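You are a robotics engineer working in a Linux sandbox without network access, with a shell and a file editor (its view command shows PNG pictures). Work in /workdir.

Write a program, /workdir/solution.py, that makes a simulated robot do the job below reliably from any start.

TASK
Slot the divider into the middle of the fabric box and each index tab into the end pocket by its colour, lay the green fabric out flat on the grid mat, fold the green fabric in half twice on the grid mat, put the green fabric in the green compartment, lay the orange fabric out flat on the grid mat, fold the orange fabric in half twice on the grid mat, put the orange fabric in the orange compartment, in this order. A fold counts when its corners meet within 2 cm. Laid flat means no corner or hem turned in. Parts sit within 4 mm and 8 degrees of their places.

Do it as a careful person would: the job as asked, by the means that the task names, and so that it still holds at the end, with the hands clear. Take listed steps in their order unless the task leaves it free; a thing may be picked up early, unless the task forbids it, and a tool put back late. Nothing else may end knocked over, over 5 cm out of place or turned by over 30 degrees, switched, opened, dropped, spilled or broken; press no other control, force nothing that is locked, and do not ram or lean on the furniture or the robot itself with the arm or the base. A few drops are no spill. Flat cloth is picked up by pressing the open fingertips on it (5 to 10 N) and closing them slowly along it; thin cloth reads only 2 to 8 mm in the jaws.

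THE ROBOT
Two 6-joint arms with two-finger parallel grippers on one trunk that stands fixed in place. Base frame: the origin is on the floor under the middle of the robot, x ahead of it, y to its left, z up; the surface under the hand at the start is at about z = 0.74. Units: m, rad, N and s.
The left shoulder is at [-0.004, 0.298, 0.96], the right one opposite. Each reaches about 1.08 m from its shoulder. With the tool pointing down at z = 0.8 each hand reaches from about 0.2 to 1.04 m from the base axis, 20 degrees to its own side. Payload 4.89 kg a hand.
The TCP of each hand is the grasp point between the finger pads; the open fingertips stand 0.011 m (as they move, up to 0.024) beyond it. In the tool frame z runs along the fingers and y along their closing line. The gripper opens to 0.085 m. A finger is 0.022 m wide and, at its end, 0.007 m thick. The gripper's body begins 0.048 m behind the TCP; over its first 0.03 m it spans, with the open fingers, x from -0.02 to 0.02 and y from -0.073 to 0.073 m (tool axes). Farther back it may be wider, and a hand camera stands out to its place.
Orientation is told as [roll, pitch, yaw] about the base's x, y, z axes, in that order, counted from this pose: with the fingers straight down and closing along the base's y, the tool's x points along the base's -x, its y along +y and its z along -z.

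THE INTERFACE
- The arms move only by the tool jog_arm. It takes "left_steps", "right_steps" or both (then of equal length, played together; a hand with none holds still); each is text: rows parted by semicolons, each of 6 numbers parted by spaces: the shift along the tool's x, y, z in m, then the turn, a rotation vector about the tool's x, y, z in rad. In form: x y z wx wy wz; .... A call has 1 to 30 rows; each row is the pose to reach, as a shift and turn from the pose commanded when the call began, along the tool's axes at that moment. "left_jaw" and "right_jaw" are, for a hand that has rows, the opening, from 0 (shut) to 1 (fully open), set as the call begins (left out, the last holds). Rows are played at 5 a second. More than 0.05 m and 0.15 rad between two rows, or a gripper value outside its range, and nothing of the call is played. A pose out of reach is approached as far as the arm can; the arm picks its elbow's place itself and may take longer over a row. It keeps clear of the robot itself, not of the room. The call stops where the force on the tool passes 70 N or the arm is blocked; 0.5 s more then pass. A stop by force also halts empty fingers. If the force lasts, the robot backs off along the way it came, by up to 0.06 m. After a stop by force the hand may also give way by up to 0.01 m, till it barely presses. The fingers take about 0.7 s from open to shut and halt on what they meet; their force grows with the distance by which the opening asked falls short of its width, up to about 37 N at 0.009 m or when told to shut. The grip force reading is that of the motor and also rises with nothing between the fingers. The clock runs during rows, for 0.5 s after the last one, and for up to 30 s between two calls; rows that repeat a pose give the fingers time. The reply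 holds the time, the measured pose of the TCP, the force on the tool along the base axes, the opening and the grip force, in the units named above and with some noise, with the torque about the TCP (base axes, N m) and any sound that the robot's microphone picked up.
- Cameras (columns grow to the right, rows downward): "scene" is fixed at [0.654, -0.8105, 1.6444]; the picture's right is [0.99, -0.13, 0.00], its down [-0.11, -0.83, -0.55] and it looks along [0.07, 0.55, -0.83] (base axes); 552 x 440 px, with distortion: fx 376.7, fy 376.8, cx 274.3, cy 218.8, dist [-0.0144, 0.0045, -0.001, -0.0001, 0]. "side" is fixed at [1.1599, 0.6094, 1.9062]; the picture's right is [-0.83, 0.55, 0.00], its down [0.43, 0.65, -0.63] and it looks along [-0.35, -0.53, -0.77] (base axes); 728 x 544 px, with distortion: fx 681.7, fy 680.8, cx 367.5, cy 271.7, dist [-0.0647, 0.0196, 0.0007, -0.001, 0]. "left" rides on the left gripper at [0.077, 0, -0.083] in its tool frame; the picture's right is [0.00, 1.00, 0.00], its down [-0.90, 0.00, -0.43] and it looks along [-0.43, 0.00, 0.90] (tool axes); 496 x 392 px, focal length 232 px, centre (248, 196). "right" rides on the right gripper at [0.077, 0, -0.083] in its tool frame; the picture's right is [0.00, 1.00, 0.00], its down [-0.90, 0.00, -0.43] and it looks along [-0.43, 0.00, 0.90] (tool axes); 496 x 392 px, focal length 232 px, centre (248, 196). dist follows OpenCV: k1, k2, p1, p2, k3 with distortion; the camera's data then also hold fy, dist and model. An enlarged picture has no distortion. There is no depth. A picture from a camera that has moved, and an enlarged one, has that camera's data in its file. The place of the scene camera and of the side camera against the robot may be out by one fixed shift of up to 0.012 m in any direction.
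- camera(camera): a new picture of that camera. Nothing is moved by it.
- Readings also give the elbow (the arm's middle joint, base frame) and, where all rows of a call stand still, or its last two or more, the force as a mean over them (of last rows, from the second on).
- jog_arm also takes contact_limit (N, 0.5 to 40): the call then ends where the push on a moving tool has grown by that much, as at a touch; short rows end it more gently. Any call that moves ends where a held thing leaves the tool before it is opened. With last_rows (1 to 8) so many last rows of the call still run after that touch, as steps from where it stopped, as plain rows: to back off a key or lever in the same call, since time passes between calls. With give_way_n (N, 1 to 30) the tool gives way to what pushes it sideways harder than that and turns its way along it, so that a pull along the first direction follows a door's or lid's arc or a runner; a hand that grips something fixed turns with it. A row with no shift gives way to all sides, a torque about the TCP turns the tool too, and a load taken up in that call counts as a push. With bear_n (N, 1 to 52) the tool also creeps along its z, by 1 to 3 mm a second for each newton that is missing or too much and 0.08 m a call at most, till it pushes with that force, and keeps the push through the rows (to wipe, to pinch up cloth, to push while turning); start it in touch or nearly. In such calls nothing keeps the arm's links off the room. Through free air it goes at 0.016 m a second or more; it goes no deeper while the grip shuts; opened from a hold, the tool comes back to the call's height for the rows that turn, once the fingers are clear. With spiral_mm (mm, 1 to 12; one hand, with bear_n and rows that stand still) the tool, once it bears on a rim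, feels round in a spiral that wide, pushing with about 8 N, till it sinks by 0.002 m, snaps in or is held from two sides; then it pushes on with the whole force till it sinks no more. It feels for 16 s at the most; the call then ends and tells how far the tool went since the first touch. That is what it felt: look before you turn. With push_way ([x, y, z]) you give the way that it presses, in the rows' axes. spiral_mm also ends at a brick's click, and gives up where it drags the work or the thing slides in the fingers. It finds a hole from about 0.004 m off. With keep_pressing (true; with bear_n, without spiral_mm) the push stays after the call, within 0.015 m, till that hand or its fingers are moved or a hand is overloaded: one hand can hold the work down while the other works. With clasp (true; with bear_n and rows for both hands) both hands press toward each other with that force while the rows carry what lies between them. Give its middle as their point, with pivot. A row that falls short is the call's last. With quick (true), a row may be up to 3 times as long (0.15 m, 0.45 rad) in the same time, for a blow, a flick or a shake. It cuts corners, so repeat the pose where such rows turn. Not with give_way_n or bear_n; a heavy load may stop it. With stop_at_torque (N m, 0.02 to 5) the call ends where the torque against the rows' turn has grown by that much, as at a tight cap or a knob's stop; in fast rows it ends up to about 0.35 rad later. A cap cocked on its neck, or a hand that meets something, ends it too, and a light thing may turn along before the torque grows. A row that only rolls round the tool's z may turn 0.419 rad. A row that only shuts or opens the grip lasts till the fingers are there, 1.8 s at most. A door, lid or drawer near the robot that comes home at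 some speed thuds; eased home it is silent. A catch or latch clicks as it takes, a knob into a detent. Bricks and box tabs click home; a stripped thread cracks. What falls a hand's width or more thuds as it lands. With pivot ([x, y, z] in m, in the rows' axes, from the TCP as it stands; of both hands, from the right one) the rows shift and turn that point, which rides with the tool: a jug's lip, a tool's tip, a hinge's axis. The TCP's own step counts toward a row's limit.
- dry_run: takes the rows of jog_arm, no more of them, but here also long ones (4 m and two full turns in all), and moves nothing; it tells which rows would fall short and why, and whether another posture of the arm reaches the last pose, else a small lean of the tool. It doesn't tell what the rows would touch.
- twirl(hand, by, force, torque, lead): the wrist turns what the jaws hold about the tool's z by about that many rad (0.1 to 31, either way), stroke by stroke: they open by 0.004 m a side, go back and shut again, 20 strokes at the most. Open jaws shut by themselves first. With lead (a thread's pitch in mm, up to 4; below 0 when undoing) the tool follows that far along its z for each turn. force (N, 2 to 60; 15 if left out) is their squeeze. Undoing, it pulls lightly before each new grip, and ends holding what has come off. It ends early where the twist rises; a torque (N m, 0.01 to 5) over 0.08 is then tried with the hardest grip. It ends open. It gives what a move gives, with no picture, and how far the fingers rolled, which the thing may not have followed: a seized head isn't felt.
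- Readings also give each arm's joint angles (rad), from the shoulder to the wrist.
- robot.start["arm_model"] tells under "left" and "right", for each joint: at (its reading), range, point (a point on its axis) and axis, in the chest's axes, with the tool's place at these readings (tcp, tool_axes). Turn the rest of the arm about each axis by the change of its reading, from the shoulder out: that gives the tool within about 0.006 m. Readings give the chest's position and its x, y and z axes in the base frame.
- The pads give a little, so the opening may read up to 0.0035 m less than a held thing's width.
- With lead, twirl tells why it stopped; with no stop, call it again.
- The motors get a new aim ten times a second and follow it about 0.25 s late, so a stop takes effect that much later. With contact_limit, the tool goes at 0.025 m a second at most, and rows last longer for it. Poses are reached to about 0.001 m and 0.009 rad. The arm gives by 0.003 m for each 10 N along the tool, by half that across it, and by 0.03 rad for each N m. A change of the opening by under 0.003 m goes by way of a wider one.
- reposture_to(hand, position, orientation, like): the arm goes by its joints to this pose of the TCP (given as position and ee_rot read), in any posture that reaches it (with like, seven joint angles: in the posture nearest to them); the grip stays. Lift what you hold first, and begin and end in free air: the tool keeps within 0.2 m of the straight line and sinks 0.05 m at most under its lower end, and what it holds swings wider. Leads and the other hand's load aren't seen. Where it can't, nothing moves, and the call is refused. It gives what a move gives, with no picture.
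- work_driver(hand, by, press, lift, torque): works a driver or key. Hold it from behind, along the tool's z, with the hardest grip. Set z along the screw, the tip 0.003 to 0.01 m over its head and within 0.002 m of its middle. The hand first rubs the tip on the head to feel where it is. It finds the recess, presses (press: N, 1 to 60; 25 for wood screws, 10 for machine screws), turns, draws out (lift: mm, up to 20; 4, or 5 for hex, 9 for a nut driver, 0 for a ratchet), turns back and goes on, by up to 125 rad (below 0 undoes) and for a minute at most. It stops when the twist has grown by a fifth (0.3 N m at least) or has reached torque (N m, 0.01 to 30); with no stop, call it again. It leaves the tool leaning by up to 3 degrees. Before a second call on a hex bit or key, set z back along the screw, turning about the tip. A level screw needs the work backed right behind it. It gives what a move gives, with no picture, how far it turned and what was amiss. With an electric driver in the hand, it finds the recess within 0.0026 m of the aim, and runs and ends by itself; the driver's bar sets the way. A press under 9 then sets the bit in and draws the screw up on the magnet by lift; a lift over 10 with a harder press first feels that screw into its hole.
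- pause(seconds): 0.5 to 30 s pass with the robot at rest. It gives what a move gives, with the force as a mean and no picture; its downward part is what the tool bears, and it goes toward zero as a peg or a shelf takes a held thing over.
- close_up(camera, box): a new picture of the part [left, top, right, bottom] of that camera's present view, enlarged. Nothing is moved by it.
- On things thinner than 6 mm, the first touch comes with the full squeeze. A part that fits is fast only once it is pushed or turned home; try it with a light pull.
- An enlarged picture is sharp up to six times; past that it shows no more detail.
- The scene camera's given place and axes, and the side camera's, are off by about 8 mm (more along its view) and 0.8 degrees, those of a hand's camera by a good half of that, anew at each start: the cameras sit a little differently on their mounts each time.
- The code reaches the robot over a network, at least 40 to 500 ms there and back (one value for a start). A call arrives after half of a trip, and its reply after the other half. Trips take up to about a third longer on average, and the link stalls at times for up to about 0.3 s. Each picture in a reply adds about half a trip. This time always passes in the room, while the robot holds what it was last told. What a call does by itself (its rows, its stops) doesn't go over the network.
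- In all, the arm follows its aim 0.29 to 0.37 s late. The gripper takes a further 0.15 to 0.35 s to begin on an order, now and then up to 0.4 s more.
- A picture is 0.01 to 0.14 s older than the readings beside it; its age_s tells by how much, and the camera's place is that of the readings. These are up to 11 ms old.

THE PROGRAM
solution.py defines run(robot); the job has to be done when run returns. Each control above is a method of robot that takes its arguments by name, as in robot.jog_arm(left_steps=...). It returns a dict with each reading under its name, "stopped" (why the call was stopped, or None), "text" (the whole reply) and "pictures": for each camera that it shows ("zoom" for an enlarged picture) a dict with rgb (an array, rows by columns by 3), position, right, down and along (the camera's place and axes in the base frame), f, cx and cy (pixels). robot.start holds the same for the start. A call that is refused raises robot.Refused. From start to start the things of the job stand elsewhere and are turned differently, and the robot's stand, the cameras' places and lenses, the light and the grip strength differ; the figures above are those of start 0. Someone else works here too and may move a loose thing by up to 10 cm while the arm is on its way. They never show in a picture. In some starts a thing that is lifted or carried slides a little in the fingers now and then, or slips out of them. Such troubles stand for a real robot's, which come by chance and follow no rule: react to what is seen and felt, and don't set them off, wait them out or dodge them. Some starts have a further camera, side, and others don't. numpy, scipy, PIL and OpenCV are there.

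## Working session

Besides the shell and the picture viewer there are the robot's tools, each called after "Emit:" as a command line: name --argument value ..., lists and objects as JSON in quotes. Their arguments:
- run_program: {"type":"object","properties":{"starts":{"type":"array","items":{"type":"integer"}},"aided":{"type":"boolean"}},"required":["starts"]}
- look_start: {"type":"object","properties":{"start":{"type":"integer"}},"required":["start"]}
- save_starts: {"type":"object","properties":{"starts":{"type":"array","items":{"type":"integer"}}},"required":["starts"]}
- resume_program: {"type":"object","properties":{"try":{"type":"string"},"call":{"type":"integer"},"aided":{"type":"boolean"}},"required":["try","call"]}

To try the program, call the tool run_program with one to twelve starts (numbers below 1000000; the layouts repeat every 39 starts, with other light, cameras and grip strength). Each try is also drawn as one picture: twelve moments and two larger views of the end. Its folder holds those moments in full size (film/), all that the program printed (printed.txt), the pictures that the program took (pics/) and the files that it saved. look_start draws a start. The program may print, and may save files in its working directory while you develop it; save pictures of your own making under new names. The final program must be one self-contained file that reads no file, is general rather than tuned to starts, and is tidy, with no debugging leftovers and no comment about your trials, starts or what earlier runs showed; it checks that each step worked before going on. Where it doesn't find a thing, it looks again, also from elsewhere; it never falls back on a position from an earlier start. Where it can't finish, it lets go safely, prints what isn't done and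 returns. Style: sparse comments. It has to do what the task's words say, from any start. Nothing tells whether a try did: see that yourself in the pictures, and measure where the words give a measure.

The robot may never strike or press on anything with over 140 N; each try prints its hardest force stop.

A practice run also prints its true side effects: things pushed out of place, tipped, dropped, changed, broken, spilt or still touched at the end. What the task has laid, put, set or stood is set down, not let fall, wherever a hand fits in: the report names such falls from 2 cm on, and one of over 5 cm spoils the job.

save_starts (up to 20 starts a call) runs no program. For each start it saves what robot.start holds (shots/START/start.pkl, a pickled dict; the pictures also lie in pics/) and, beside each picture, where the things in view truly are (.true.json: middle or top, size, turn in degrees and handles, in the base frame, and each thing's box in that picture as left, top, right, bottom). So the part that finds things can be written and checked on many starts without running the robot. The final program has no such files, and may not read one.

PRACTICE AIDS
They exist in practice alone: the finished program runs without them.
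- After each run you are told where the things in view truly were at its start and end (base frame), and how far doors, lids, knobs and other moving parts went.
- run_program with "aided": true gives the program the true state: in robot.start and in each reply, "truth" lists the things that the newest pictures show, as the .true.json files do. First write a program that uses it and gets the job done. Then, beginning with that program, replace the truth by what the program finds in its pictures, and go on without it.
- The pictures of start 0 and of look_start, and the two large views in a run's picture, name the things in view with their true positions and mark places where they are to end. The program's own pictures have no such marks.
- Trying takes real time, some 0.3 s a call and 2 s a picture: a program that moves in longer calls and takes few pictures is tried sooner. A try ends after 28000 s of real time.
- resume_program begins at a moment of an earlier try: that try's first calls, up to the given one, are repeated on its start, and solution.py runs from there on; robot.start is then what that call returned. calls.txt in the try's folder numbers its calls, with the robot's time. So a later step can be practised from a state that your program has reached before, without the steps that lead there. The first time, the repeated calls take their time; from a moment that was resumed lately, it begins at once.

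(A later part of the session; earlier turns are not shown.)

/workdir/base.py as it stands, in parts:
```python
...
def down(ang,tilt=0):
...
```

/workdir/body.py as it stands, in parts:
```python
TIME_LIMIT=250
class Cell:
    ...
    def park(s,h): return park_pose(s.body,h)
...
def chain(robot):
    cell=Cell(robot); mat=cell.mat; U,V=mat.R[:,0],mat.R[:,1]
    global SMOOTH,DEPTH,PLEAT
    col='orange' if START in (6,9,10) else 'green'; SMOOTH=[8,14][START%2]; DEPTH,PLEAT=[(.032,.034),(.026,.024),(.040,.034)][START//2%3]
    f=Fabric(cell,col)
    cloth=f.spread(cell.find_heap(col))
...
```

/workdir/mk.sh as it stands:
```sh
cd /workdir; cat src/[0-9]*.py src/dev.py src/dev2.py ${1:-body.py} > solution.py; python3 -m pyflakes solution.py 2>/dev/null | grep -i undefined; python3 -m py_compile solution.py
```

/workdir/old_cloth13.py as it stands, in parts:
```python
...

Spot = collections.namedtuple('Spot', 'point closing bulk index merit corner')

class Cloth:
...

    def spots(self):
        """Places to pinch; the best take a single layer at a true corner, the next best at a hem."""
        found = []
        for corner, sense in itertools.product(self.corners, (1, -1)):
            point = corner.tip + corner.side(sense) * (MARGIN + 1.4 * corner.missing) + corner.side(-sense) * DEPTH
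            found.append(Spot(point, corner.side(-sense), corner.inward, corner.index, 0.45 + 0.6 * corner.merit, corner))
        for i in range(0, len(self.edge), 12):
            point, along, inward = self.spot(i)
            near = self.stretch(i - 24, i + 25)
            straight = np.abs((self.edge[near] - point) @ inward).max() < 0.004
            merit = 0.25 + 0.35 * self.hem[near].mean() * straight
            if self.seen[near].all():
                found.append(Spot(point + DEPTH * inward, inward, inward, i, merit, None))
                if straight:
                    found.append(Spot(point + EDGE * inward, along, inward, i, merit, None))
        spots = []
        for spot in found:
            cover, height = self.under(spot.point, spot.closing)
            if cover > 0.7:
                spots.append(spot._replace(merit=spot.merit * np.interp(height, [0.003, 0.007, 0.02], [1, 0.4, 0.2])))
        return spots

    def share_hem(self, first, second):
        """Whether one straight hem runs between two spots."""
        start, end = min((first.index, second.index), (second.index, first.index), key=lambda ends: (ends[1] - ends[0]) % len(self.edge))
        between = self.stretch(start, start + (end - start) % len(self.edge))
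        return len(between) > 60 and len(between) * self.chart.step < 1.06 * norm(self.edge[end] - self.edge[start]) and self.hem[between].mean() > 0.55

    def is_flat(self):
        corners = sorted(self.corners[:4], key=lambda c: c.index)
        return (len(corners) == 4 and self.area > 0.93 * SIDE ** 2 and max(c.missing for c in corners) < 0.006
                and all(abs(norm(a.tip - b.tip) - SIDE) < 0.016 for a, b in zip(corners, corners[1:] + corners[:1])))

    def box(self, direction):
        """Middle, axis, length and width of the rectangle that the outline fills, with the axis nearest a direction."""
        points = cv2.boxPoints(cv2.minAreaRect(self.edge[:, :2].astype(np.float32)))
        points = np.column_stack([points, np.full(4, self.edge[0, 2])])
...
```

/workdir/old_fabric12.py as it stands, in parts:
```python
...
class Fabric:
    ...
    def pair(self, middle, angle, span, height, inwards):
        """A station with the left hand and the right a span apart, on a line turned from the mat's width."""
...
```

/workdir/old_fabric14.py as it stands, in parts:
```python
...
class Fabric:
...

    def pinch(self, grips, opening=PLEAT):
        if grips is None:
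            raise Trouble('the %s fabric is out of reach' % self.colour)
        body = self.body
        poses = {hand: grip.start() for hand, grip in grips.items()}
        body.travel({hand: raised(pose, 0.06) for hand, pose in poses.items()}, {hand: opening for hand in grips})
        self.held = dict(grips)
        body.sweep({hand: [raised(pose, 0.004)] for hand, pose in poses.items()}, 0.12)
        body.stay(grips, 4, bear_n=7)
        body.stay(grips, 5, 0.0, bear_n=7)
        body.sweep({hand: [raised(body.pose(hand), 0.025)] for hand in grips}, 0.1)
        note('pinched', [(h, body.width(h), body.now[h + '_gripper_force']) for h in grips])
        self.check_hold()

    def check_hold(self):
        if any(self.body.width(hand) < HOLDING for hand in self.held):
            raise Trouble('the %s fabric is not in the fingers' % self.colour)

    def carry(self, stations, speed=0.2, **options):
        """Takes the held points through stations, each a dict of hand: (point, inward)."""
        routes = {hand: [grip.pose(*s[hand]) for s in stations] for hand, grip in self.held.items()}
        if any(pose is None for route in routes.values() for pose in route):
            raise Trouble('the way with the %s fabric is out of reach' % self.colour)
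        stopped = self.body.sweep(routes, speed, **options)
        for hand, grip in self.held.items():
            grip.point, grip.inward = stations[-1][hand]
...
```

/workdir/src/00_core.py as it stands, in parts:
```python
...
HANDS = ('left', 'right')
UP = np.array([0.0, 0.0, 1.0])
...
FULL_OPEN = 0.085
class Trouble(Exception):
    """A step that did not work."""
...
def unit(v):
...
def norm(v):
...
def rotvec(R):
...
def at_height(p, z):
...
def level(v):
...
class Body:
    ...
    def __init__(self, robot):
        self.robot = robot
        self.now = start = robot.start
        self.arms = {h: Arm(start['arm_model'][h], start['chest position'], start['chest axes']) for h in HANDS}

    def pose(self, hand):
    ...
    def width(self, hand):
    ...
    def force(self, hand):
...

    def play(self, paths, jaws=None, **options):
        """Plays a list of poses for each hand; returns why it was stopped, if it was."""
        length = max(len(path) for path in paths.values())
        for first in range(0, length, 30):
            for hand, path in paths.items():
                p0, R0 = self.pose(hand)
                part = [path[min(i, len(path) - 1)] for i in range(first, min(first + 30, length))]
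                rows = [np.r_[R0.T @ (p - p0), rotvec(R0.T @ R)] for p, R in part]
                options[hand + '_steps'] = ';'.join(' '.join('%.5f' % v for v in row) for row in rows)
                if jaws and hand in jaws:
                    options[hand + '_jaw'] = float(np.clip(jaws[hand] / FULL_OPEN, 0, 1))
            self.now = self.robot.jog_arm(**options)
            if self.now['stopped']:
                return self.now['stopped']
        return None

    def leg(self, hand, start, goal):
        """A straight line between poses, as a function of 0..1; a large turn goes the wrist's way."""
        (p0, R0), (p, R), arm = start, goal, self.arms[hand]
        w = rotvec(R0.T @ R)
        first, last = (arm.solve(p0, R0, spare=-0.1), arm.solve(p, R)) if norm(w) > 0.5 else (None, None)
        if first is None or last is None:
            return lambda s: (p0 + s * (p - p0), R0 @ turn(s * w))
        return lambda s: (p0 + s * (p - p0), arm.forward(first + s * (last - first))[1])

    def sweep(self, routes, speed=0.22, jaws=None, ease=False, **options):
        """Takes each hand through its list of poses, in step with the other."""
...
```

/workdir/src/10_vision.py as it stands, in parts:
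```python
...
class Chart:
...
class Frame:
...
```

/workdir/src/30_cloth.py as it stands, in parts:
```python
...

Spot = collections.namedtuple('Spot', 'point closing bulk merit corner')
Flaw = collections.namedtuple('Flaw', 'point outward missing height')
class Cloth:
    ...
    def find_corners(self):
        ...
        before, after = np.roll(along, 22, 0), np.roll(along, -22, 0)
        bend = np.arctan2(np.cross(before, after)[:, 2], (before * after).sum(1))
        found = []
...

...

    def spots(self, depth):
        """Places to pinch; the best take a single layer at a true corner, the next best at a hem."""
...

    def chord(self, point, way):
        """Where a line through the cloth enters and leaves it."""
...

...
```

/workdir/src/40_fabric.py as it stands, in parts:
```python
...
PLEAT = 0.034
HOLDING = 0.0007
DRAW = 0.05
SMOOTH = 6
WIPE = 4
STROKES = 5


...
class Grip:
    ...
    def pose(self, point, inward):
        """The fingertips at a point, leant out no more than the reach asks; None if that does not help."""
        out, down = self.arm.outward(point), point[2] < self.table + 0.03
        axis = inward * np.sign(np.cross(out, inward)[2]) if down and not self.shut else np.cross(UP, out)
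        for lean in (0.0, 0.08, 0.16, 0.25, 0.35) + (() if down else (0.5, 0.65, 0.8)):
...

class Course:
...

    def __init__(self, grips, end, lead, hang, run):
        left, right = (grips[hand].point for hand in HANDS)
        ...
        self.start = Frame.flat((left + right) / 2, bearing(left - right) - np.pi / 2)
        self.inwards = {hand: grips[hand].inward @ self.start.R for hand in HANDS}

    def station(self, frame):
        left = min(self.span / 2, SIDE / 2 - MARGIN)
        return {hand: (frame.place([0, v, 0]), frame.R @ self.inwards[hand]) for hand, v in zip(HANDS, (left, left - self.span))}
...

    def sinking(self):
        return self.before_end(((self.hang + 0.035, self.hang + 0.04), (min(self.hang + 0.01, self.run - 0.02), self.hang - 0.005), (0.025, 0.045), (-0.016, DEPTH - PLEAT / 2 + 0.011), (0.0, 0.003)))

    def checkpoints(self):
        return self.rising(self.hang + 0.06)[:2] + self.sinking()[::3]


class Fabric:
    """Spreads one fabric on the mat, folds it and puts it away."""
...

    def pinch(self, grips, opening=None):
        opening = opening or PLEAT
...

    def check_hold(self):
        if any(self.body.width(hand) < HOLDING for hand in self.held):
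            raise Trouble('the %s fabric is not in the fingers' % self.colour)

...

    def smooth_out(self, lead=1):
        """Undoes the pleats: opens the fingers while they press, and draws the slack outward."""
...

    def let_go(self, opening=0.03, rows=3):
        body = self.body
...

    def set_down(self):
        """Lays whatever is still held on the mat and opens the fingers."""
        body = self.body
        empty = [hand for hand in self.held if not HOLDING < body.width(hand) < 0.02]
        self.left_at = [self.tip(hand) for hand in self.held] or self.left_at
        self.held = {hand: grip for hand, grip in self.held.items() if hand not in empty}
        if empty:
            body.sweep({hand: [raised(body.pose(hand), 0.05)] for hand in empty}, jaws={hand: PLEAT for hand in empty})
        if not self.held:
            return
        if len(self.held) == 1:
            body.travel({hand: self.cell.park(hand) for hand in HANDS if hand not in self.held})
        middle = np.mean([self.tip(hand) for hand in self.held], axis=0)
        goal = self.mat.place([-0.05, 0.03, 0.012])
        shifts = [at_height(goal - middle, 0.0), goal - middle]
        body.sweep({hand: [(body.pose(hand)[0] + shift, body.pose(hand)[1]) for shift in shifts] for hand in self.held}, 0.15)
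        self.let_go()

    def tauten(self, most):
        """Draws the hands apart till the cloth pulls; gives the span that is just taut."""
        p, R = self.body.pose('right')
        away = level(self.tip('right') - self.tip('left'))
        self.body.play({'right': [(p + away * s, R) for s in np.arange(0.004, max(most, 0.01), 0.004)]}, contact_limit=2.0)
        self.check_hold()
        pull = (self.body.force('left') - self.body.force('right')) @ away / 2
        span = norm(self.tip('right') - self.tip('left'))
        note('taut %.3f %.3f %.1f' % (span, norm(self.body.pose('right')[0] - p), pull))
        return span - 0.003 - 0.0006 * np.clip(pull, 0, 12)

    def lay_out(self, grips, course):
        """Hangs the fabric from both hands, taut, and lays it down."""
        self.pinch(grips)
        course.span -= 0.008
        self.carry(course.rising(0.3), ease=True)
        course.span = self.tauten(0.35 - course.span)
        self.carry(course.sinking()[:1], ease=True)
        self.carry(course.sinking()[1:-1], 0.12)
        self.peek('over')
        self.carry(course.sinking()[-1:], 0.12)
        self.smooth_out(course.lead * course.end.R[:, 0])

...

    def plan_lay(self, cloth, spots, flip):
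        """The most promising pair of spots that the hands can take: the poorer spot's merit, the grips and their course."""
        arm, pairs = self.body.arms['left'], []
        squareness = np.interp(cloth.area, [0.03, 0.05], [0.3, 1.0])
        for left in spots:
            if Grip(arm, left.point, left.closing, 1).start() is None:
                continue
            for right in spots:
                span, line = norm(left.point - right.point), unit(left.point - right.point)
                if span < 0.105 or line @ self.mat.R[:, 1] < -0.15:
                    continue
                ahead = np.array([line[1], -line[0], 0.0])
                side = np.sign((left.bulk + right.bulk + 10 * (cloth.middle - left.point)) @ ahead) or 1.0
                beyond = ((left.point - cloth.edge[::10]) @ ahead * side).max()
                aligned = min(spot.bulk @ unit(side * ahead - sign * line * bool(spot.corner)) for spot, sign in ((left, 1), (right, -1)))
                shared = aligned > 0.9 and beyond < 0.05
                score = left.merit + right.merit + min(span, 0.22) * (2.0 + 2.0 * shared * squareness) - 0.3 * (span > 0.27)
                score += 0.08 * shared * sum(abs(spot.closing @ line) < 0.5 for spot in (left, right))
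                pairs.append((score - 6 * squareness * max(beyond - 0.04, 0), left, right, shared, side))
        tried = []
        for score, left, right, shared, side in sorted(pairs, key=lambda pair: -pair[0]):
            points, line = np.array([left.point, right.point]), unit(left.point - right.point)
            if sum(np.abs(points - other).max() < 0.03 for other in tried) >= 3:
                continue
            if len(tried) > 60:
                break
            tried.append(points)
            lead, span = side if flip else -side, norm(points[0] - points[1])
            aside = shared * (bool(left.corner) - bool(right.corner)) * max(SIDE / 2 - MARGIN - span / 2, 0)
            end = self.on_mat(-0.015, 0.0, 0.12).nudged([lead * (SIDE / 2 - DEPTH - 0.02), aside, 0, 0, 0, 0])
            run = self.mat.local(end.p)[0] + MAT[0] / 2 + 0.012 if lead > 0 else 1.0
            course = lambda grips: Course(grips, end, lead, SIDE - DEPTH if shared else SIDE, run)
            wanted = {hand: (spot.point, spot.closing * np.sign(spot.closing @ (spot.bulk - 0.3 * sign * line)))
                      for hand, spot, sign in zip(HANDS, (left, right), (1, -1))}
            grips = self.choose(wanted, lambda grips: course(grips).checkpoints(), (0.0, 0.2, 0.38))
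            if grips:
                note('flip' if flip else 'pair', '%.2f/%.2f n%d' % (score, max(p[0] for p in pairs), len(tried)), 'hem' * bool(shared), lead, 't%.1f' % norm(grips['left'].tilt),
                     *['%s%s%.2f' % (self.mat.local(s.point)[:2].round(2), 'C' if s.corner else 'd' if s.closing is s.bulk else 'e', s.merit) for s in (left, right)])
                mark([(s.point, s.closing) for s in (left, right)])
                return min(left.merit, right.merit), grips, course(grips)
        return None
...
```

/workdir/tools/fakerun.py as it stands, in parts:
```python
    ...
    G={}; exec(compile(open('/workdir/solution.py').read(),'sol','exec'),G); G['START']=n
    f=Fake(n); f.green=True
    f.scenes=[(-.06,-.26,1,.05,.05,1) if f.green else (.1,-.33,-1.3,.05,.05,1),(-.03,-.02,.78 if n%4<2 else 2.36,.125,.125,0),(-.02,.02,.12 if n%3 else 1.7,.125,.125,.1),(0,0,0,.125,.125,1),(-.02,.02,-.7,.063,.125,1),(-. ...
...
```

View /workdir/view/a.png

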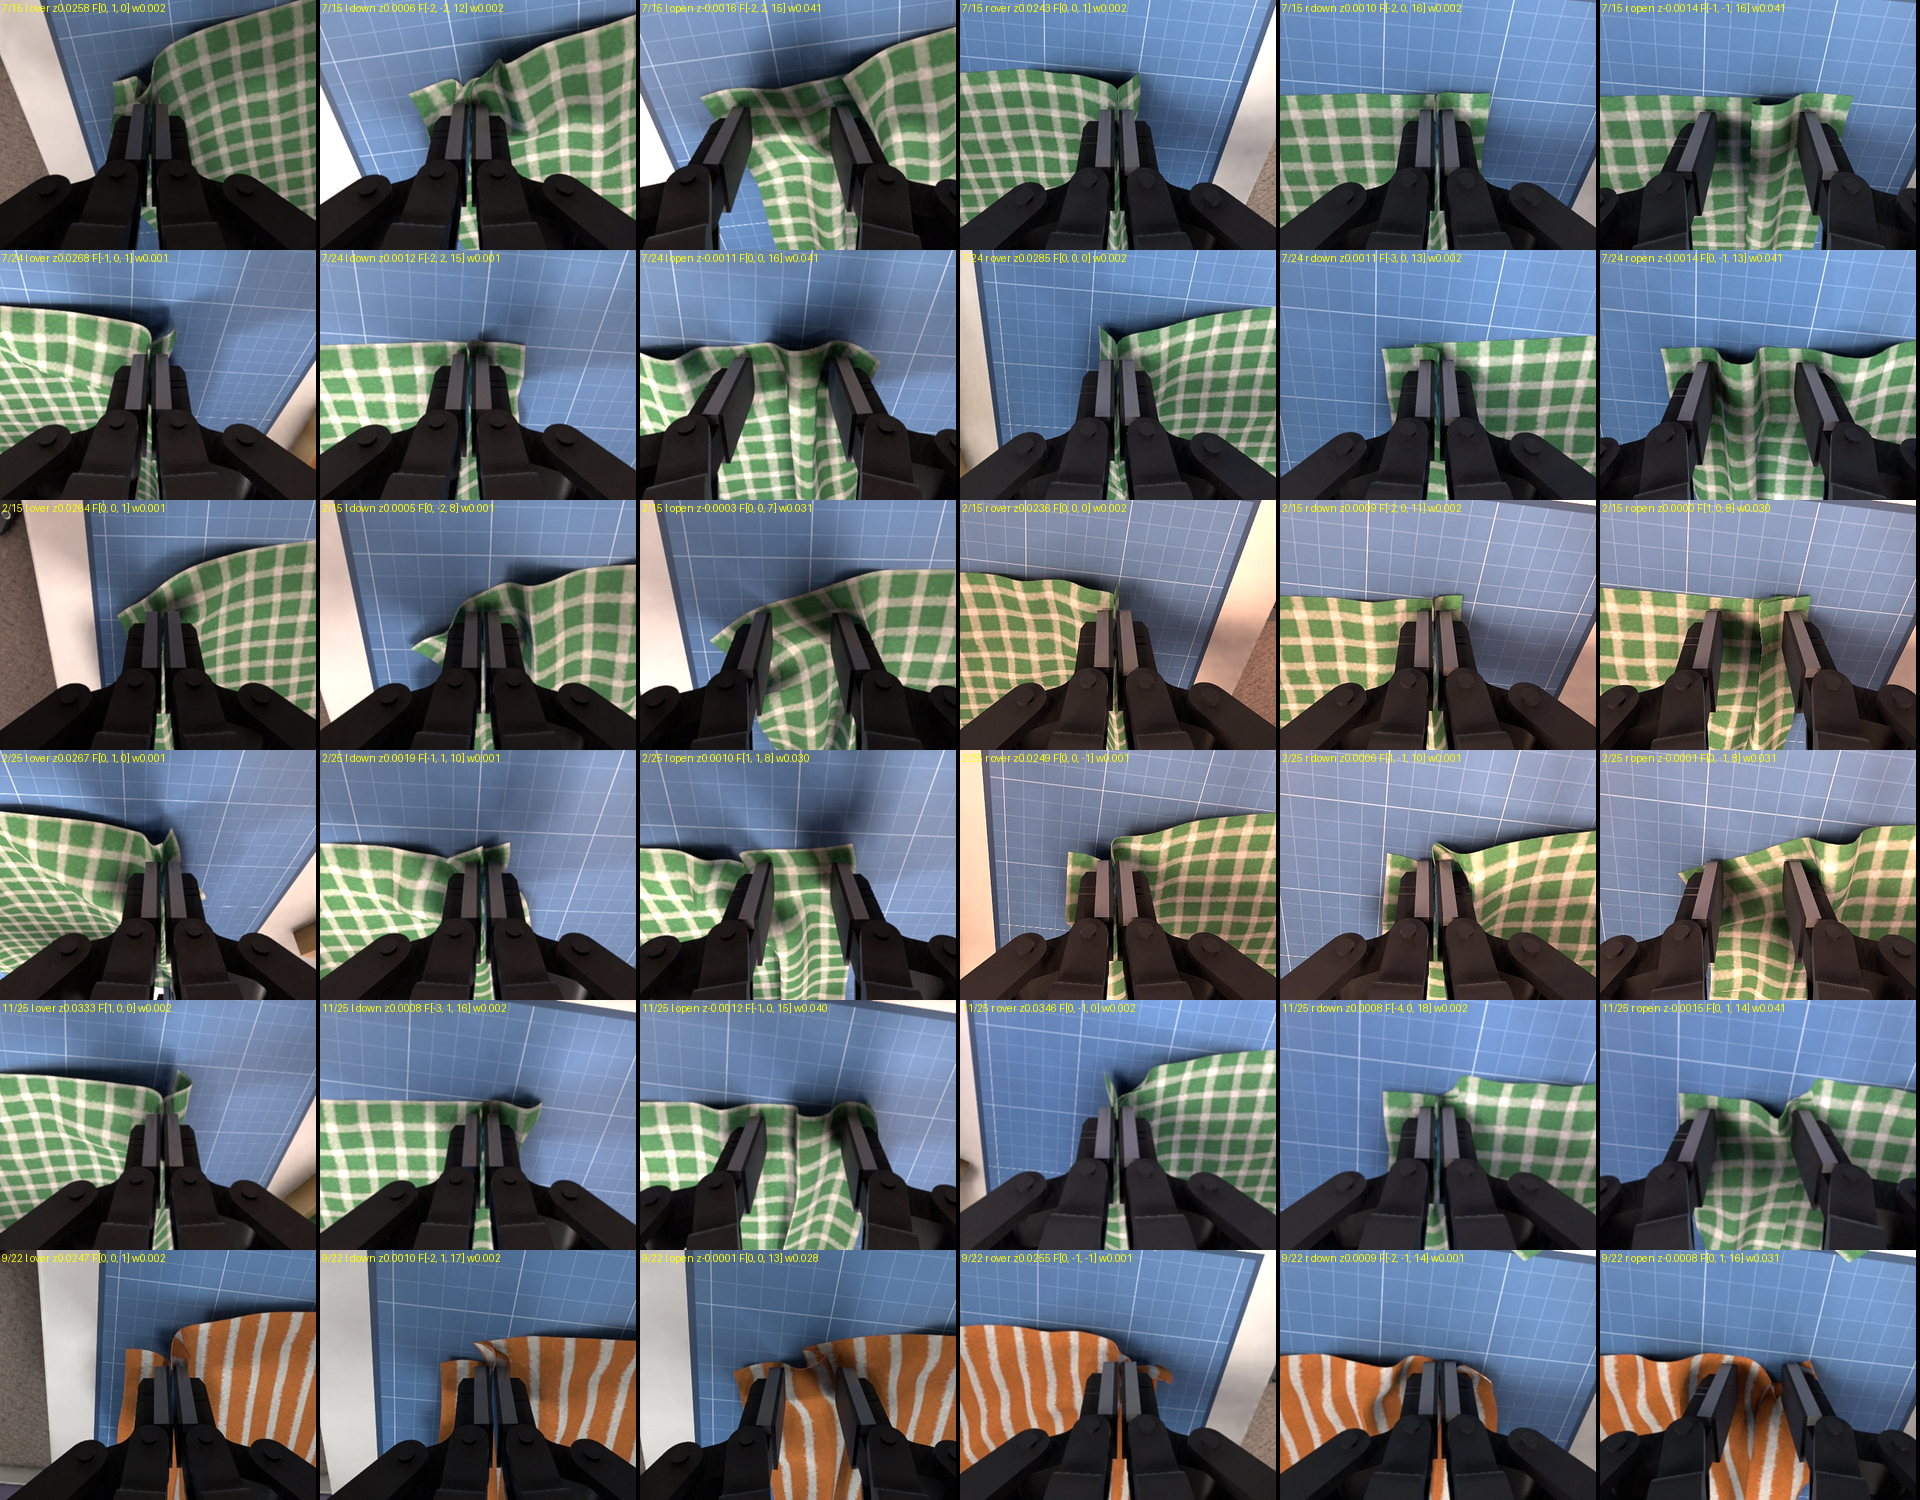

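```bash
cd /workdir; python3 tools/brief.py 015 1 3 8 6 10 | sed 's/; the commanded[^|]*//g; s/OFF [a-z]* [.0-9]* [.0-9]* None|//g' | cut -c1-300
```

```text
== 1 
  [18] .015 .90/0|pair 1.00/1.00 n1  -1.0 t.2 [-.11 -.2 ]e.50 [-.06 -.34]e.19|Pl1.4/38,r1.5/38|taut .168 .036 1.1|OFF left .041 .014 stopped in row 3 (left hand): the held thing left the tool|OFF right .037 .007 stopped in row 3 (left hand): the held thing left the tool|
  [65] .039 .91/0 .89/3 .57/0|pair 2.46/2.46 n1 hem 1.0 t.2 [-.15  .06]C.65 [ .04 -.02]C.99|Pl1.6/38,r1.6/38|taut .186 .012 1.5|
  [108] .055 .94/0 .80/0 .80/4 .35/1|pair 2.86/2.86 n1 hem -1.0 t.0 [-.07  .1 ]C.91 [-.05 -.1 ]C.98|OFF left .007 .005 stopped in row 2 (right hand): the held thing left the tool|OFF right .004 .001 stopped in row 2 (right hand): the held thing left the tool|Pl1.5/38,r.0/31|the green fabric is not i
  [143] .048 .87/0 .80/4 .62/3|pair 2.65/2.65 n1 hem -1.0 t.2 [-.07 -.1 ]C.94 [ .12 -.07]C.81|OFF left .005 .002 stopped in row 2 (right hand): the held thing left the tool|OFF right .004 .002 stopped in row 2 (right hand): the held thing left the tool|Pl2.0/6,r.0/30|the green fabric is not in the f
  [176] .037 .63/2 .51/2 .18/2|pair 2.03/2.03 n1 hem 1.0 t.0 [.08 .1 ]C.75 [ .1  -.05]d.63|Pl1.7/38,r1.6/37|taut .145 .002 3.0|OFF left .037 .005 stopped in row 3 (left hand): the held thing left the tool|OFF right .037 .005 stopped in row 3 (left hand): the held thing left the tool|
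  [220] .049 .88/1 .60/9 .54/2|pair 2.37/2.37 n1 hem 1.0 t.2 [-.1  .1]C.99 [.08 .11]C.52|Pl1.6/38,r2.1/38|taut .182 .028 .7|
  [263] .056 .90/1 .84/1 .51/2|NOT
== 3 
  [19] .016 .91/0 .73/3 .47/0|pair 1.70/1.70 n1  -1.0 t.2 [-.11 -.2 ]C.97 [-.05 -.34]C.45|Pl1.6/3,r1.3/30|taut .171 .044 1.2|OFF left .039 .010 stopped in row 3 (right hand): the held thing left the tool|OFF right .038 .008 stopped in row 3 (right hand): the held thing left the tool|
  [68] .045 .93/0 .87/0 .81/0 .16/0|pair 2.84/2.84 n1 hem 1.0 t.0 [.02 .05]C.94 [-.04 -.15]C.97|Pl1.1/31,r1.6/31|taut .201 .006 2.3|
  [115] .056 .93/0 .84/0 .58/1 .43/2|pair 2.92/2.92 n1 hem -1.0 t.0 [-.07  .08]C.95 [-.04 -.12]C.98|Pl.4/0,r1.6/31|the green fabric is not in the fingers|
  [146] .039 .80/0 .78/0 .75/0 .38/2|pair 2.46/2.62 n4 hem 1.0 t.0 [.11 .1 ]C.89 [ .07 -.07]C.92|Pl1.5/31,r1.8/31|taut .186 .016 1.5|
  [192] .056 .95/0 .87/0 .85/1 .78/0|pair 2.96/2.96 n1 hem -1.0 t.0 [-.1   .06]C.97 [-.03 -.14]C.99|Pl1.7/31,r.7/31|the green fabric is not in the fingers|
  [226] .016 .31/6|pair .63/.63 n2 hem 1.0 t.4 [-.1   .01]d.12 [.02 .01]d.07|Pl1.3/31,r1.3/30|taut .141 .056 1.2|
  [274] .033 .63/4 .56/15|NOT
== 8 
  [22] .016 .92/0 .68/3|pair 1.26/1.26 n1  -1.0 t.2 [-.11 -.2 ]e.54 [-.04 -.33]C.43|Pl1.1/34,r2.4/34|taut .168 .040 .6|
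  [67] .031 .91/2 .83/3 .52/4|pair 2.13/2.13 n1 hem 1.0 t.2 [-.09  .06]d.64 [.03 .  ]C.99|Pl1.5/34,r1.7/7|taut .115 .009 -.5|
  [114] .047 .92/0 .91/0 .51/5|pair 2.88/2.88 n1 hem -1.0 t.0 [-.11  .09]C.98 [-.09 -.11]C.98|Pl1.4/34,r1.4/34|taut .212 .033 1.1|
  [167] .051 .72/0 .49/0 .25/9 .13/24|pair 2.34/2.34 n1 hem -1.0 t.0 [-.17  .08]C.77 [-.16 -.11]C.64|Pl1.7/34,r2.0/4|taut .209 .035 .8|
  [218] .049 .87/1 .73/3 .66/4|pair 2.74/2.74 n1 hem -1.0 t.0 [-.17  .08]C.91 [-.14 -.11]C.88|Pl.3/34,r1.6/34|the green fabric is not in the fingers|
  [251] .039 .89/3 .51/0|NOT
== 6 
  [21] .018 .63/2|hang [ .09 -.4 ] .84 True|Pr1.5/40|
  [65] .023 .92/0 .45/0|pair 1.43/1.53 n7  1.0 t.2 [-.05 -.07]d.54 [-.02 -.18]C.73|Pl2.2/42,r1.3/40|taut .112 .008 1.8|
  [110] .022 .35/3|pair 1.38/1.48 n3 hem 1.0 t.4 [.01 .13]e.39 [.11 .06]d.59|Pl1.6/41,r2.1/41|taut .108 .004 1.7|
  [154] .022 .37/1|pair .91/.91 n1  1.0 t.4 [.1  .08]d.24 [ .12 -.04]d.44|Pl1.6/40,r2.5/41|taut .104 .003 1.9|
  [199] .024 .61/0 .52/2|hang [.1  .08] .81 True|Pr1.0/41|
  [243] .026 .80/4 .16/11|pair 2.04/2.04 n1 hem -1.0 t.0 [-.04  .04]C.91 [-.04 -.16]e.55|Pl1.6/40,r1.8/40|taut .263 .075 2.0|
  [288] .033 .81/2 .53/11 .52/13|NOT
== 10 
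  [20] .018 .58/0|hang [ .09 -.39] .77 True|Pr1.7/38|
  [58] .027 .92/3 .71/3 .68/0 .24/10|pair 2.24/2.24 n1  1.0 t.0 [-.06  .02]C.99 [ .   -.16]C.86|Pl1.6/38,r2.1/35|taut .241 .058 1.2|
  [105] .024 .83/5|pair 1.50/1.61 n2 hem 1.0 t.4 [.05 .12]C.80 [.09 .03]d.28|Pl1.6/35,r1.7/38|taut .088 .007 2.2|
  [144] .030 .62/1 .27/16|pair 1.80/1.89 n3 hem 1.0 t.4 [-.    .12]e.55 [.13 .12]C.84|Pl1.7/38,r1.5/38|taut .145 .034 2.0|the way with the orange fabric is out of reach|
  [186] .033 .53/3 .38/0|pair 1.69/1.69 n1 hem -1.0 t.2 [-.19 -.01]C.59 [-.09 -.07]d.61|Pl1.5/38,r1.9/38|taut .108 .014 1.2|
  [226] .048 .70/1 .63/1 .44/20|pair 2.44/2.44 n1 hem 1.0 t.2 [-.15  .08]C.89 [.02 .08]C.74|Pl1.4/38,r1.8/38|taut .158 .012 1.1|
  [268] .049 .77/3 .72/0 .48/12|NOT
```

```bash
cd /workdir; python3 - <<'EOF'
import sys; sys.path.insert(0,'tools')
from collect import *
ims=[];L=[]
for run,s in (('015',6),('015',9),('015',2),('015',7)):
    c=next(surveys(run,s)); c.add_relief(c.views,MT); ch,im=picture(c,.14)
    for k in c.corners: cv2.line(im,*(tuple(int(x) for x in ch.cell(q)) for q in (k.tip,k.tip+.03*k.inward)),(255,0,0),1)
    ims.append(im[::-1]); L.append(c.name+str(MT.local(ch.points[140,140]).round(2)))
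mont(ims,4,470,470,'view/a.png',L)
EOF
```

```text
(no output)
```

View /workdir/view/a.png

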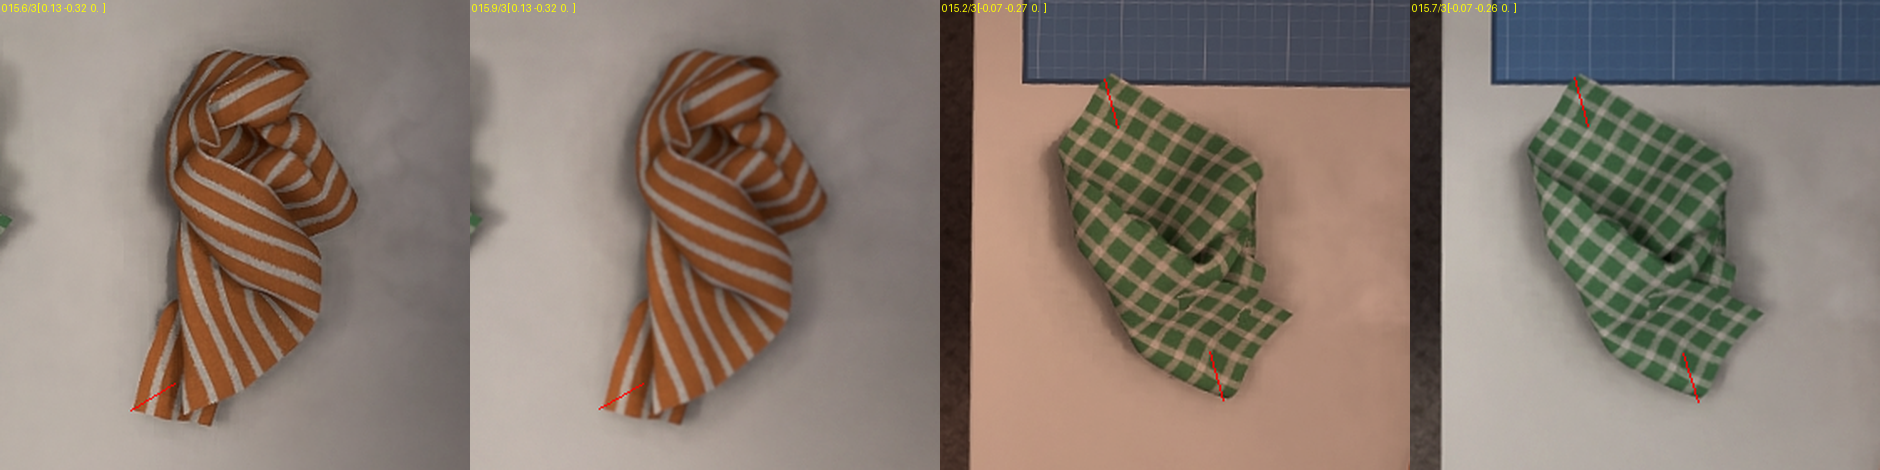

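```bash
cd /workdir; cp src/40_fabric.py old_fabric15.py; python3 - <<'EOF'
p='src/00_core.py'; s=open(p).read()
s=s.replace("""        self.now = start = robot.start
""","""        self.now = start = robot.start
        self.jaws = {hand: FULL_OPEN for hand in HANDS}
""")
a=s.index("    def play(self"); b=s.index("    def leg(self")
s=s[:a]+'''    def play(self, paths, jaws=None, **options):
        """Plays a list of poses for each hand; returns why it was stopped, if it was."""
        first, length = 0, max(len(path) for path in paths.values())
        paths = {hand: path + path[-1:] * (length - len(path)) for hand, path in paths.items()}
        while first < length:
            for hand, path in paths.items():
                p0, R0 = self.pose(hand)
                rows = [np.r_[R0.T @ (p - p0), rotvec(R0.T @ R)] for p, R in path[first:first + 30]]
                options[hand + '_steps'] = ';'.join(' '.join('%.5f' % v for v in row) for row in rows)
                if jaws and hand in jaws:
                    self.jaws[hand] = jaws[hand]
                    options[hand + '_jaw'] = float(np.clip(jaws[hand] / FULL_OPEN, 0, 1))
            self.now = self.robot.jog_arm(**options)
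            stopped = self.now['stopped']
            if stopped and 'left the tool' in stopped and all(self.jaws[hand] for hand in paths):
                first += max(1, int(np.argmin([sum(norm(path[i][0] - self.pose(hand)[0]) for hand, path in paths.items())
                                               for i in range(first, min(first + 30, length))])))
            elif stopped:
                return stopped
            else:
                first += 30
        return None

'''+s[b:]
open(p,'w').write(s)

p='src/30_cloth.py'; s=open(p).read()
s=s.replace("'point closing bulk merit corner'","'point closing bulk index merit corner'")
s=s.replace("""        bend = np.arctan2(np.cross(before""","""        self.bend = bend = np.arctan2(np.cross(before""")
a=s.index("    def spots(self"); b=s.index("    def chord(self")
s=s[:a]+'''    def spots(self):
        """Places to pinch; the best take a single layer at a true corner, the next best at a hem or a pointed tip."""
        found = []
        for corner, sense in itertools.product(self.corners, (1, -1)):
            point = corner.tip + corner.side(sense) * (MARGIN + 1.4 * corner.missing) + corner.side(-sense) * DEPTH
            found.append((0.7, Spot(point, corner.side(-sense), corner.inward, corner.index, 0.5 + 0.5 * corner.merit, True)))
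        sharpness = np.linalg.norm(np.roll(self.edge, 35, 0) + np.roll(self.edge, -35, 0) - 2 * self.edge, axis=1) / 0.07
        for i in np.flatnonzero((sharpness > 0.72) & (sharpness == ndimage.maximum_filter1d(sharpness, 60, mode='wrap')) & self.seen):
            inward = unit(self.edge[self.stretch(i - 35, i + 36)].mean(0) - self.edge[i])
            if sample(self.mask, self.chart.cell(self.edge[i] + 0.02 * inward[None]), 0)[0]:
                found.append((0.2, Spot(self.edge[i] + 0.028 * inward, inward, inward, i, 0.7, True)))
                found.append((0.0, Spot(self.edge[i] + 0.018 * inward, np.cross(UP, inward), inward, i, 0.65, True)))
        for i in range(0, len(self.edge), 12):
            point, along, inward = self.spot(i)
            near = self.stretch(i - 20, i + 21)
            straight = np.abs((self.edge[near] - point) @ inward).max() < 0.004
            merit = 0.25 + 0.35 * self.hem[near].mean() * straight
            if self.seen[near].all():
                found.append((0.7, Spot(point + DEPTH * inward, inward, inward, i, merit, False)))
                if straight:
                    found.append((0.7, Spot(point + EDGE * inward, along, inward, i, merit - 0.1, False)))
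        spots = []
        for least, spot in found:
            cover, height = self.under(spot.point, spot.closing)
            if cover >= least:
                spots.append(spot._replace(merit=spot.merit * np.interp(height, [0.003, 0.005, 0.009, 0.02], [1, 0.85, 0.55, 0.25])))
        return spots

    def share_hem(self, first, second):
        """Whether one straight hem runs between two spots."""
        count = len(self.edge)
        start, end = min((first.index, second.index), (second.index, first.index), key=lambda ends: (ends[1] - ends[0]) % count)
        length = (end - start) % count
        return 60 < length < 1100 * norm(self.edge[end] - self.edge[start]) and self.hem[self.stretch(start, start + length)].mean() > 0.55

'''+s[b:]
open(p,'w').write(s)

p='src/40_fabric.py'; s=open(p).read()
s=s.replace("DRAW = 0.05\nSMOOTH = 6\nWIPE = 4\nSTROKES = 5\n","DRAW = 0.08\nSMOOTH = 6\nBACK = 0.02\n")
s=s.replace("point[2] < self.table + 0.03\n","point[2] < self.table + 0.04\n")
s=s.replace("def __init__(self, grips, end, lead, hang, run):","def __init__(self, grips, end, lead, hang, run, square):")
s=s.replace('''        self.inwards = {hand: grips[hand].inward @ self.start.R for hand in HANDS}
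''','''        self.inwards = {hand: grips[hand].inward @ self.start.R for hand in HANDS}
        if square:
            self.inwards = {hand: unit(np.round(way * 0.6) + 0.1 * way) for hand, way in self.inwards.items()}
''')
a=s.index("    def sinking(self"); b=s.index("class Fabric:")
s=s[:a]+'''    def sinking(self):
        return self.before_end(((self.hang + 0.035, self.hang + 0.04), (min(self.hang + 0.01, self.run - 0.02), self.hang - 0.005), (0.035, 0.06), (-BACK, 0.036)))

    def checkpoints(self):
        return self.rising(self.hang + 0.06)[:2] + self.sinking()[::3] + self.before_end([(-DRAW - 0.02, 0.041)])


'''+s[b:]
a=s.index("    def pinch(self"); b=s.index("    def check_hold(self")
s=s[:a]+'''    def pinch(self, grips, opening=PLEAT):
        """Presses the open fingertips on the cloth, closes them and lifts a little; puts it back if a hand is empty."""
        if grips is None:
            raise Trouble('the %s fabric is out of reach' % self.colour)
        body = self.body
        poses = {hand: grip.start() for hand, grip in grips.items()}
        body.travel({hand: raised(pose, 0.06) for hand, pose in poses.items()}, {hand: opening for hand in grips})
        self.held = dict(grips)
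        body.sweep({hand: [raised(pose, 0.004)] for hand, pose in poses.items()}, 0.12)
        body.stay(grips, 4, bear_n=7)
        body.stay(grips, 5, 0.0, bear_n=7)
        note('closed', *['%.1f' % (1000 * body.width(h)) for h in grips])
        if self.holds():
            body.sweep({hand: [raised(body.pose(hand), 0.025)] for hand in grips}, 0.1)
        note('pinched', [(h, body.width(h), body.now[h + '_gripper_force']) for h in grips])
        if not self.holds():
            body.sweep({hand: [raised(pose, 0.003)] for hand, pose in poses.items()}, 0.1)
            self.open_pressing(opening)
            self.let_go(opening, 0)
            raise Trouble('the pinch missed the %s fabric' % self.colour)

    def holds(self):
        return all(self.body.width(hand) > HOLDING for hand in self.held)

'''+s[b:]
s=s.replace("        if any(self.body.width(hand) < HOLDING for hand in self.held):\n","        if not self.holds():\n")
s=s.replace("HOLDING = 0.0007","HOLDING = 0.00055")
a=s.index("    def smooth_out(self"); b=s.index("    def let_go(self")
s=s[:a]+'''    def open_pressing(self, opening):
        self.body.stay(self.held, 3, bear_n=8)
        self.body.stay(self.held, 5, opening, bear_n=8)

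    def land(self, way, draw):
        """Sets the held edge down so that it points ahead, then draws the pleats out by its very rim."""
        body = self.body
        body.sweep({hand: [(body.pose(hand)[0] - way * BACK - 0.033 * UP, body.pose(hand)[1])] for hand in self.held}, 0.1)
        self.open_pressing(PLEAT)
        rims, routes = {}, {}
        for hand, grip in self.held.items():
            outward = -grip.side * level(body.pose(hand)[1][:, 1])
            rims[hand] = at_height(self.tip(hand), grip.table) + outward * (PLEAT / 2 + 0.008)
            grip.inward, grip.shut = -outward, True
            routes[hand] = [grip.pose(rims[hand] + way * s + 0.003 * UP, grip.inward) for s in (0.0, draw)]
        if all(None not in route for route in routes.values()):
            body.sweep({hand: [raised(body.pose(hand), 0.03), raised(route[0], 0.03)] for hand, route in routes.items()}, 0.15)
            body.play({hand: [raised(route[0], z) for z in (0.03, 0.03, 0.03, 0.015, 0.0)] for hand, route in routes.items()}, dict.fromkeys(routes, 0.0))
            self.peek('rim')
            legs = {hand: body.leg(hand, *route) for hand, route in routes.items()}
            body.play({hand: [leg(s) for s in np.r_[0, 0, np.linspace(0, 1, 9)]] for hand, leg in legs.items()}, bear_n=SMOOTH)
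            self.peek('drawn')
        else:
            note('no draw')
        self.let_go(0.01, 0)

'''+s[b:]
a=s.index("    def set_down(self"); b=s.index("    def plan_lay(self")
s=s[:a]+'''    def set_down(self):
        """Lays whatever is still held on the mat and opens the fingers."""
        body = self.body
        empty = [hand for hand in self.held if not HOLDING < body.width(hand) < 0.02]
        self.left_at = [self.tip(hand) for hand in self.held] or self.left_at
        self.held = {hand: grip for hand, grip in self.held.items() if hand not in empty}
        if empty:
            body.sweep({hand: [raised(body.pose(hand), 0.05)] for hand in empty}, jaws={hand: PLEAT for hand in empty})
        if not self.held:
            return
        if len(self.held) == 1:
            body.travel({hand: self.cell.park(hand) for hand in HANDS if hand not in self.held})
        middle = np.mean([self.tip(hand) for hand in self.held], axis=0)
        goals = self.mat.place([[-0.08, 0.08, max(middle[2] - self.mat.p[2], 0.05)], [-0.08, -0.04 * (len(self.held) == 1), 0.012]])
        body.sweep({hand: [(body.pose(hand)[0] + goal - middle, body.pose(hand)[1]) for goal in goals] for hand in self.held}, 0.15)
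        self.let_go()

    def tauten(self, most):
        """Draws the hands apart till the cloth pulls; gives how far they have parted."""
        p, R = self.body.pose('right')
        away = level(self.tip('right') - self.tip('left'))
        self.body.play({'right': [(p + away * s, R) for s in np.arange(0.004, max(most, 0.01), 0.004)]}, contact_limit=2.0)
        self.check_hold()
        note('taut %.3f %.3f %.1f' % (norm(self.tip('right') - self.tip('left')), norm(self.body.pose('right')[0] - p), (self.body.force('left') - self.body.force('right')) @ away / 2))
        return (self.body.pose('right')[0] - p) @ away

    def lay_out(self, grips, course):
        """Hangs the fabric from both hands, taut, and lays it down."""
        self.pinch(grips)
        course.span -= 0.008
        self.carry(course.rising(0.3), ease=True)
        course.span += self.tauten(0.35 - course.span) - 0.005
        self.carry(course.sinking()[:1], ease=True)
        self.carry(course.sinking()[1:], 0.12)
        self.tauten(0.025)
        self.land(course.lead * course.end.R[:, 0], DRAW)

    def hang_out(self, spots):
        """Hangs the fabric from the right hand by its best spot, and trails it across the mat."""
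        station = lambda u, v, z: {'right': (self.mat.place([u, v, z]), self.mat.R[:, 1])}
        for spot in sorted(spots, key=lambda spot: -spot.merit + 0.5 * spot.corner * (HANG == 'hem')):
            grips = self.choose({'right': (spot.point, spot.closing)}, lambda _: [station(-0.05, -0.1, 0.0)])
            if grips:
                break
        note('hang', self.mat.local(spot.point)[:2].round(2), '%.2f' % spot.merit, spot.corner)
        mark([(spot.point, spot.closing)])
        self.pinch(grips)
        grip = self.held['right']
        self.carry([{'right': (grip.point + 0.25 * UP, grip.inward)}, station(-0.05, 0.0, 0.41)], ease=True)
        self.carry([station(-0.06, 0.17, 0.36)], ease=True)
        self.carry([station(-0.06, 0.16, 0.3), station(-0.05, -0.06, 0.06), station(-0.05, -0.1, 0.036)], 0.15)
        self.land(-self.mat.R[:, 1], 0.04)

    def drag_in(self, cloth, spots):
        """Slides a heap onto the mat, where both hands can get at it."""
        shift = self.mat.place([-0.05, -0.02, 0.0]) - at_height(cloth.middle, self.mat.p[2])
        for spot in sorted(spots, key=lambda spot: -0.05 * spot.merit - spot.point @ unit(shift)):
            station = lambda s, z: {'right': (at_height(spot.point, self.mat.p[2] + z) + s * shift, spot.closing)}
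            grips = self.choose({'right': (spot.point, spot.closing)}, lambda _: [station(1.2, 0.0)])
            if grips:
                break
        mark([(spot.point, spot.closing)])
        self.pinch(grips)
        self.carry([station(1.2, 0.025), station(1.2, 0.01)], ease=True)
        self.let_go()

'''+s[b:]
a=s.index("    def plan_lay(self")
s=s[:a]+'''    def plan_lay(self, cloth, spots, flip):
        """The most promising pair of spots that the hands can take: the poorer spot's merit, the grips and their course."""
        arm, pairs = self.body.arms['left'], []
        squareness = np.interp(cloth.area, [0.03, 0.05], [0.3, 1.0])
        for left in spots:
            if Grip(arm, left.point, left.closing, 1).start() is None:
                continue
            for right in spots:
                span, line = norm(left.point - right.point), unit(left.point - right.point)
                if span < 0.105 or line @ self.mat.R[:, 1] < -0.15:
                    continue
                ahead = np.array([line[1], -line[0], 0.0])
                side = np.sign((left.bulk + right.bulk + 10 * (cloth.middle - left.point)) @ ahead) or 1.0
                beyond = ((left.point - cloth.edge[::10]) @ ahead * side).max()
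                aligned = min(spot.bulk @ unit(side * ahead - sign * line * spot.corner) for spot, sign in ((left, 1), (right, -1)))
                shared = beyond < 0.05 and max(cloth.share_hem(left, right), squareness * (aligned > 0.9))
                score = left.merit + right.merit + min(span, 0.22) * (2.0 + 2.0 * shared) - 0.3 * (span > 0.27)
                score += 0.08 * shared * sum(abs(spot.closing @ line) < 0.5 for spot in (left, right))
                pairs.append((score - 6 * squareness * max(beyond - 0.04, 0), left, right, shared > 0, side))
        tried = []
        for score, left, right, shared, side in sorted(pairs, key=lambda pair: -pair[0]):
            points, line = np.array([left.point, right.point]), unit(left.point - right.point)
            if sum(np.abs(points - other).max() < 0.03 for other in tried) >= 4:
                continue
            if len(tried) > 60:
                break
            tried.append(points)
            lead, span = side if flip else -side, norm(points[0] - points[1])
            aside = shared * (left.corner - right.corner) * max(SIDE / 2 - MARGIN - span / 2, 0)
            end = self.on_mat(-0.015, 0.0, 0.12).nudged([lead * (SIDE / 2 - DEPTH - DRAW), aside, 0, 0, 0, 0])
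            run = self.mat.local(end.p)[0] + MAT[0] / 2 + 0.012 if lead > 0 else 1.0
            course = lambda grips: Course(grips, end, lead, SIDE - DEPTH - PLEAT / 2 if shared else SIDE, run, shared)
            wanted = {hand: (spot.point, spot.closing * np.sign(spot.closing @ (spot.bulk - 0.3 * sign * line)))
                      for hand, spot, sign in zip(HANDS, (left, right), (1, -1))}
            grips = self.choose(wanted, lambda grips: course(grips).checkpoints(), (0.0, 0.2, 0.38))
            if grips:
                note('flip' if flip else 'pair', '%.2f/%.2f n%d' % (score, max(p[0] for p in pairs), len(tried)), 'hem' * bool(shared), lead, 't%.1f' % norm(grips['left'].tilt),
                     *['%s%s%.2f' % (self.mat.local(s.point)[:2].round(2), 'C' if s.corner else 'd' if s.closing is s.bulk else 'e', s.merit) for s in (left, right)])
                mark([(s.point, s.closing) for s in (left, right)])
                return min(left.merit, right.merit), grips, course(grips)
        return None

    def spread(self, near, tries=24):
        cloth, idle = self.survey(near), 0
        for k in range(tries + 1):
            note('cloth %.4f' % cloth.area, ['%s %.2f %.0f' % (self.mat.local(c.tip)[:2].round(2), c.merit, 1000 * c.missing) for c in cloth.corners], 'FLAT' * bool(cloth.is_flat()))
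            if k == tries or self.body.now['time'] > TIME_LIMIT:
                return cloth
            used = lambda spot: any(norm(spot.point - point) < 0.05 for point in self.left_at)
            spots = [spot._replace(merit=spot.merit - 0.1 * used(spot) + self.cell.chance.uniform(0, 0.05)) for spot in cloth.spots()]
            plan = self.plan_lay(cloth, spots, False) if idle < 3 else None
            self.diag = cloth.area > 0.038
            try:
                if plan:
                    self.lay_out(*plan[1:])
                elif HANG == 'drag' and k == 0:
                    self.drag_in(cloth, spots)
                else:
                    self.hang_out(spots)
            except Trouble as trouble:
                note(trouble)
                self.set_down()
            before, cloth = cloth, self.survey(self.mat.place([-0.02, 0.0, 0.0]) if self.mat.local(self.left_at[0])[1] > -0.2 else cloth.middle)
            idle = 0 if not plan or cloth.area > 0.047 else idle + (cloth.area < before.area + 0.003)

    def peek(self, tag):
        if self.diag:
            for hand in self.held:
                self.eyes.look(hand, [self.tip(hand)], 0.06, tag=tag)
'''
s=s.replace("BACK = 0.02\n","BACK = 0.02\nHANG = 'hem'\n")
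open(p,'w').write(s)
p='body.py'; s=open(p).read()
a=s.index("    global SMOOTH"); b=s.index("    f=Fabric")
s=s[:a]+"    global SMOOTH,HANG\n    col='orange' if START%2 else 'green'; SMOOTH=[3,7][START//2%2]; HANG=['hem','drag'][START//6]\n"+s[b:]
open(p,'w').write(s)
p='tools/fakerun.py'; s=open(p).read()
s=s.replace("f.green=True","f.green=n%2==0")
open(p,'w').write(s)
EOF
sh mk.sh; timeout 550 python3 tools/fakerun.py 2 7 2>&1 | cut -c1-120 | grep -v -E "cloth|closed|taut" | head -40
```

```text
  ROOM 91 0.011
  ROOM 92 0.011
  ROOM 137 0.013
  ROOM 138 0.013
[12 17 2] hang [-0.08 -0.27] 0.65 False
[33 53 6] pair 3.01/3.01 n1 hem 1.0 t0.0 [0.06 0.14]C0.99 [ 0.08 -0.08]C1.00
[61 100 9] pair 2.98/2.98 n1 hem -1.0 t0.0 [0.03 0.12]C0.97 [-0.11 -0.04]C0.99
[85 149 13] pair 1.68/2.13 n17  1.0 t0.2 [-0.02  0.1 ]e0.55 [-0.05 -0.  ]C0.98
[110 203 16] hang [-0.06  0.03] 0.65 False
[131 238 17] pair 2.14/2.14 n1  1.0 t0.2 [-0.05  0.1 ]C0.99 [-0.03 -0.  ]C1.02
[156 293 19] NOT

[26 38 4] pair 2.35/2.35 n1 hem -1.0 t0.0 [-0.17 -0.01]C0.98 [-0.05 -0.16]e0.54
[50 87 8] pair 3.02/3.02 n1 hem 1.0 t0.2 [-0.11  0.09]C1.02 [0.11 0.09]C0.98
[78 134 12] pair 1.70/2.17 n14  1.0 t0.4 [-0.09  0.07]e0.53 [0.01 0.04]C1.02
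[103 189 16] pair 1.70/2.18 n15  1.0 t0.4 [-0.09  0.07]e0.54 [0.01 0.04]C1.00
[128 245 18] hang [-0.09  0.06] 1.02 True
[149 280 20] NOT
```

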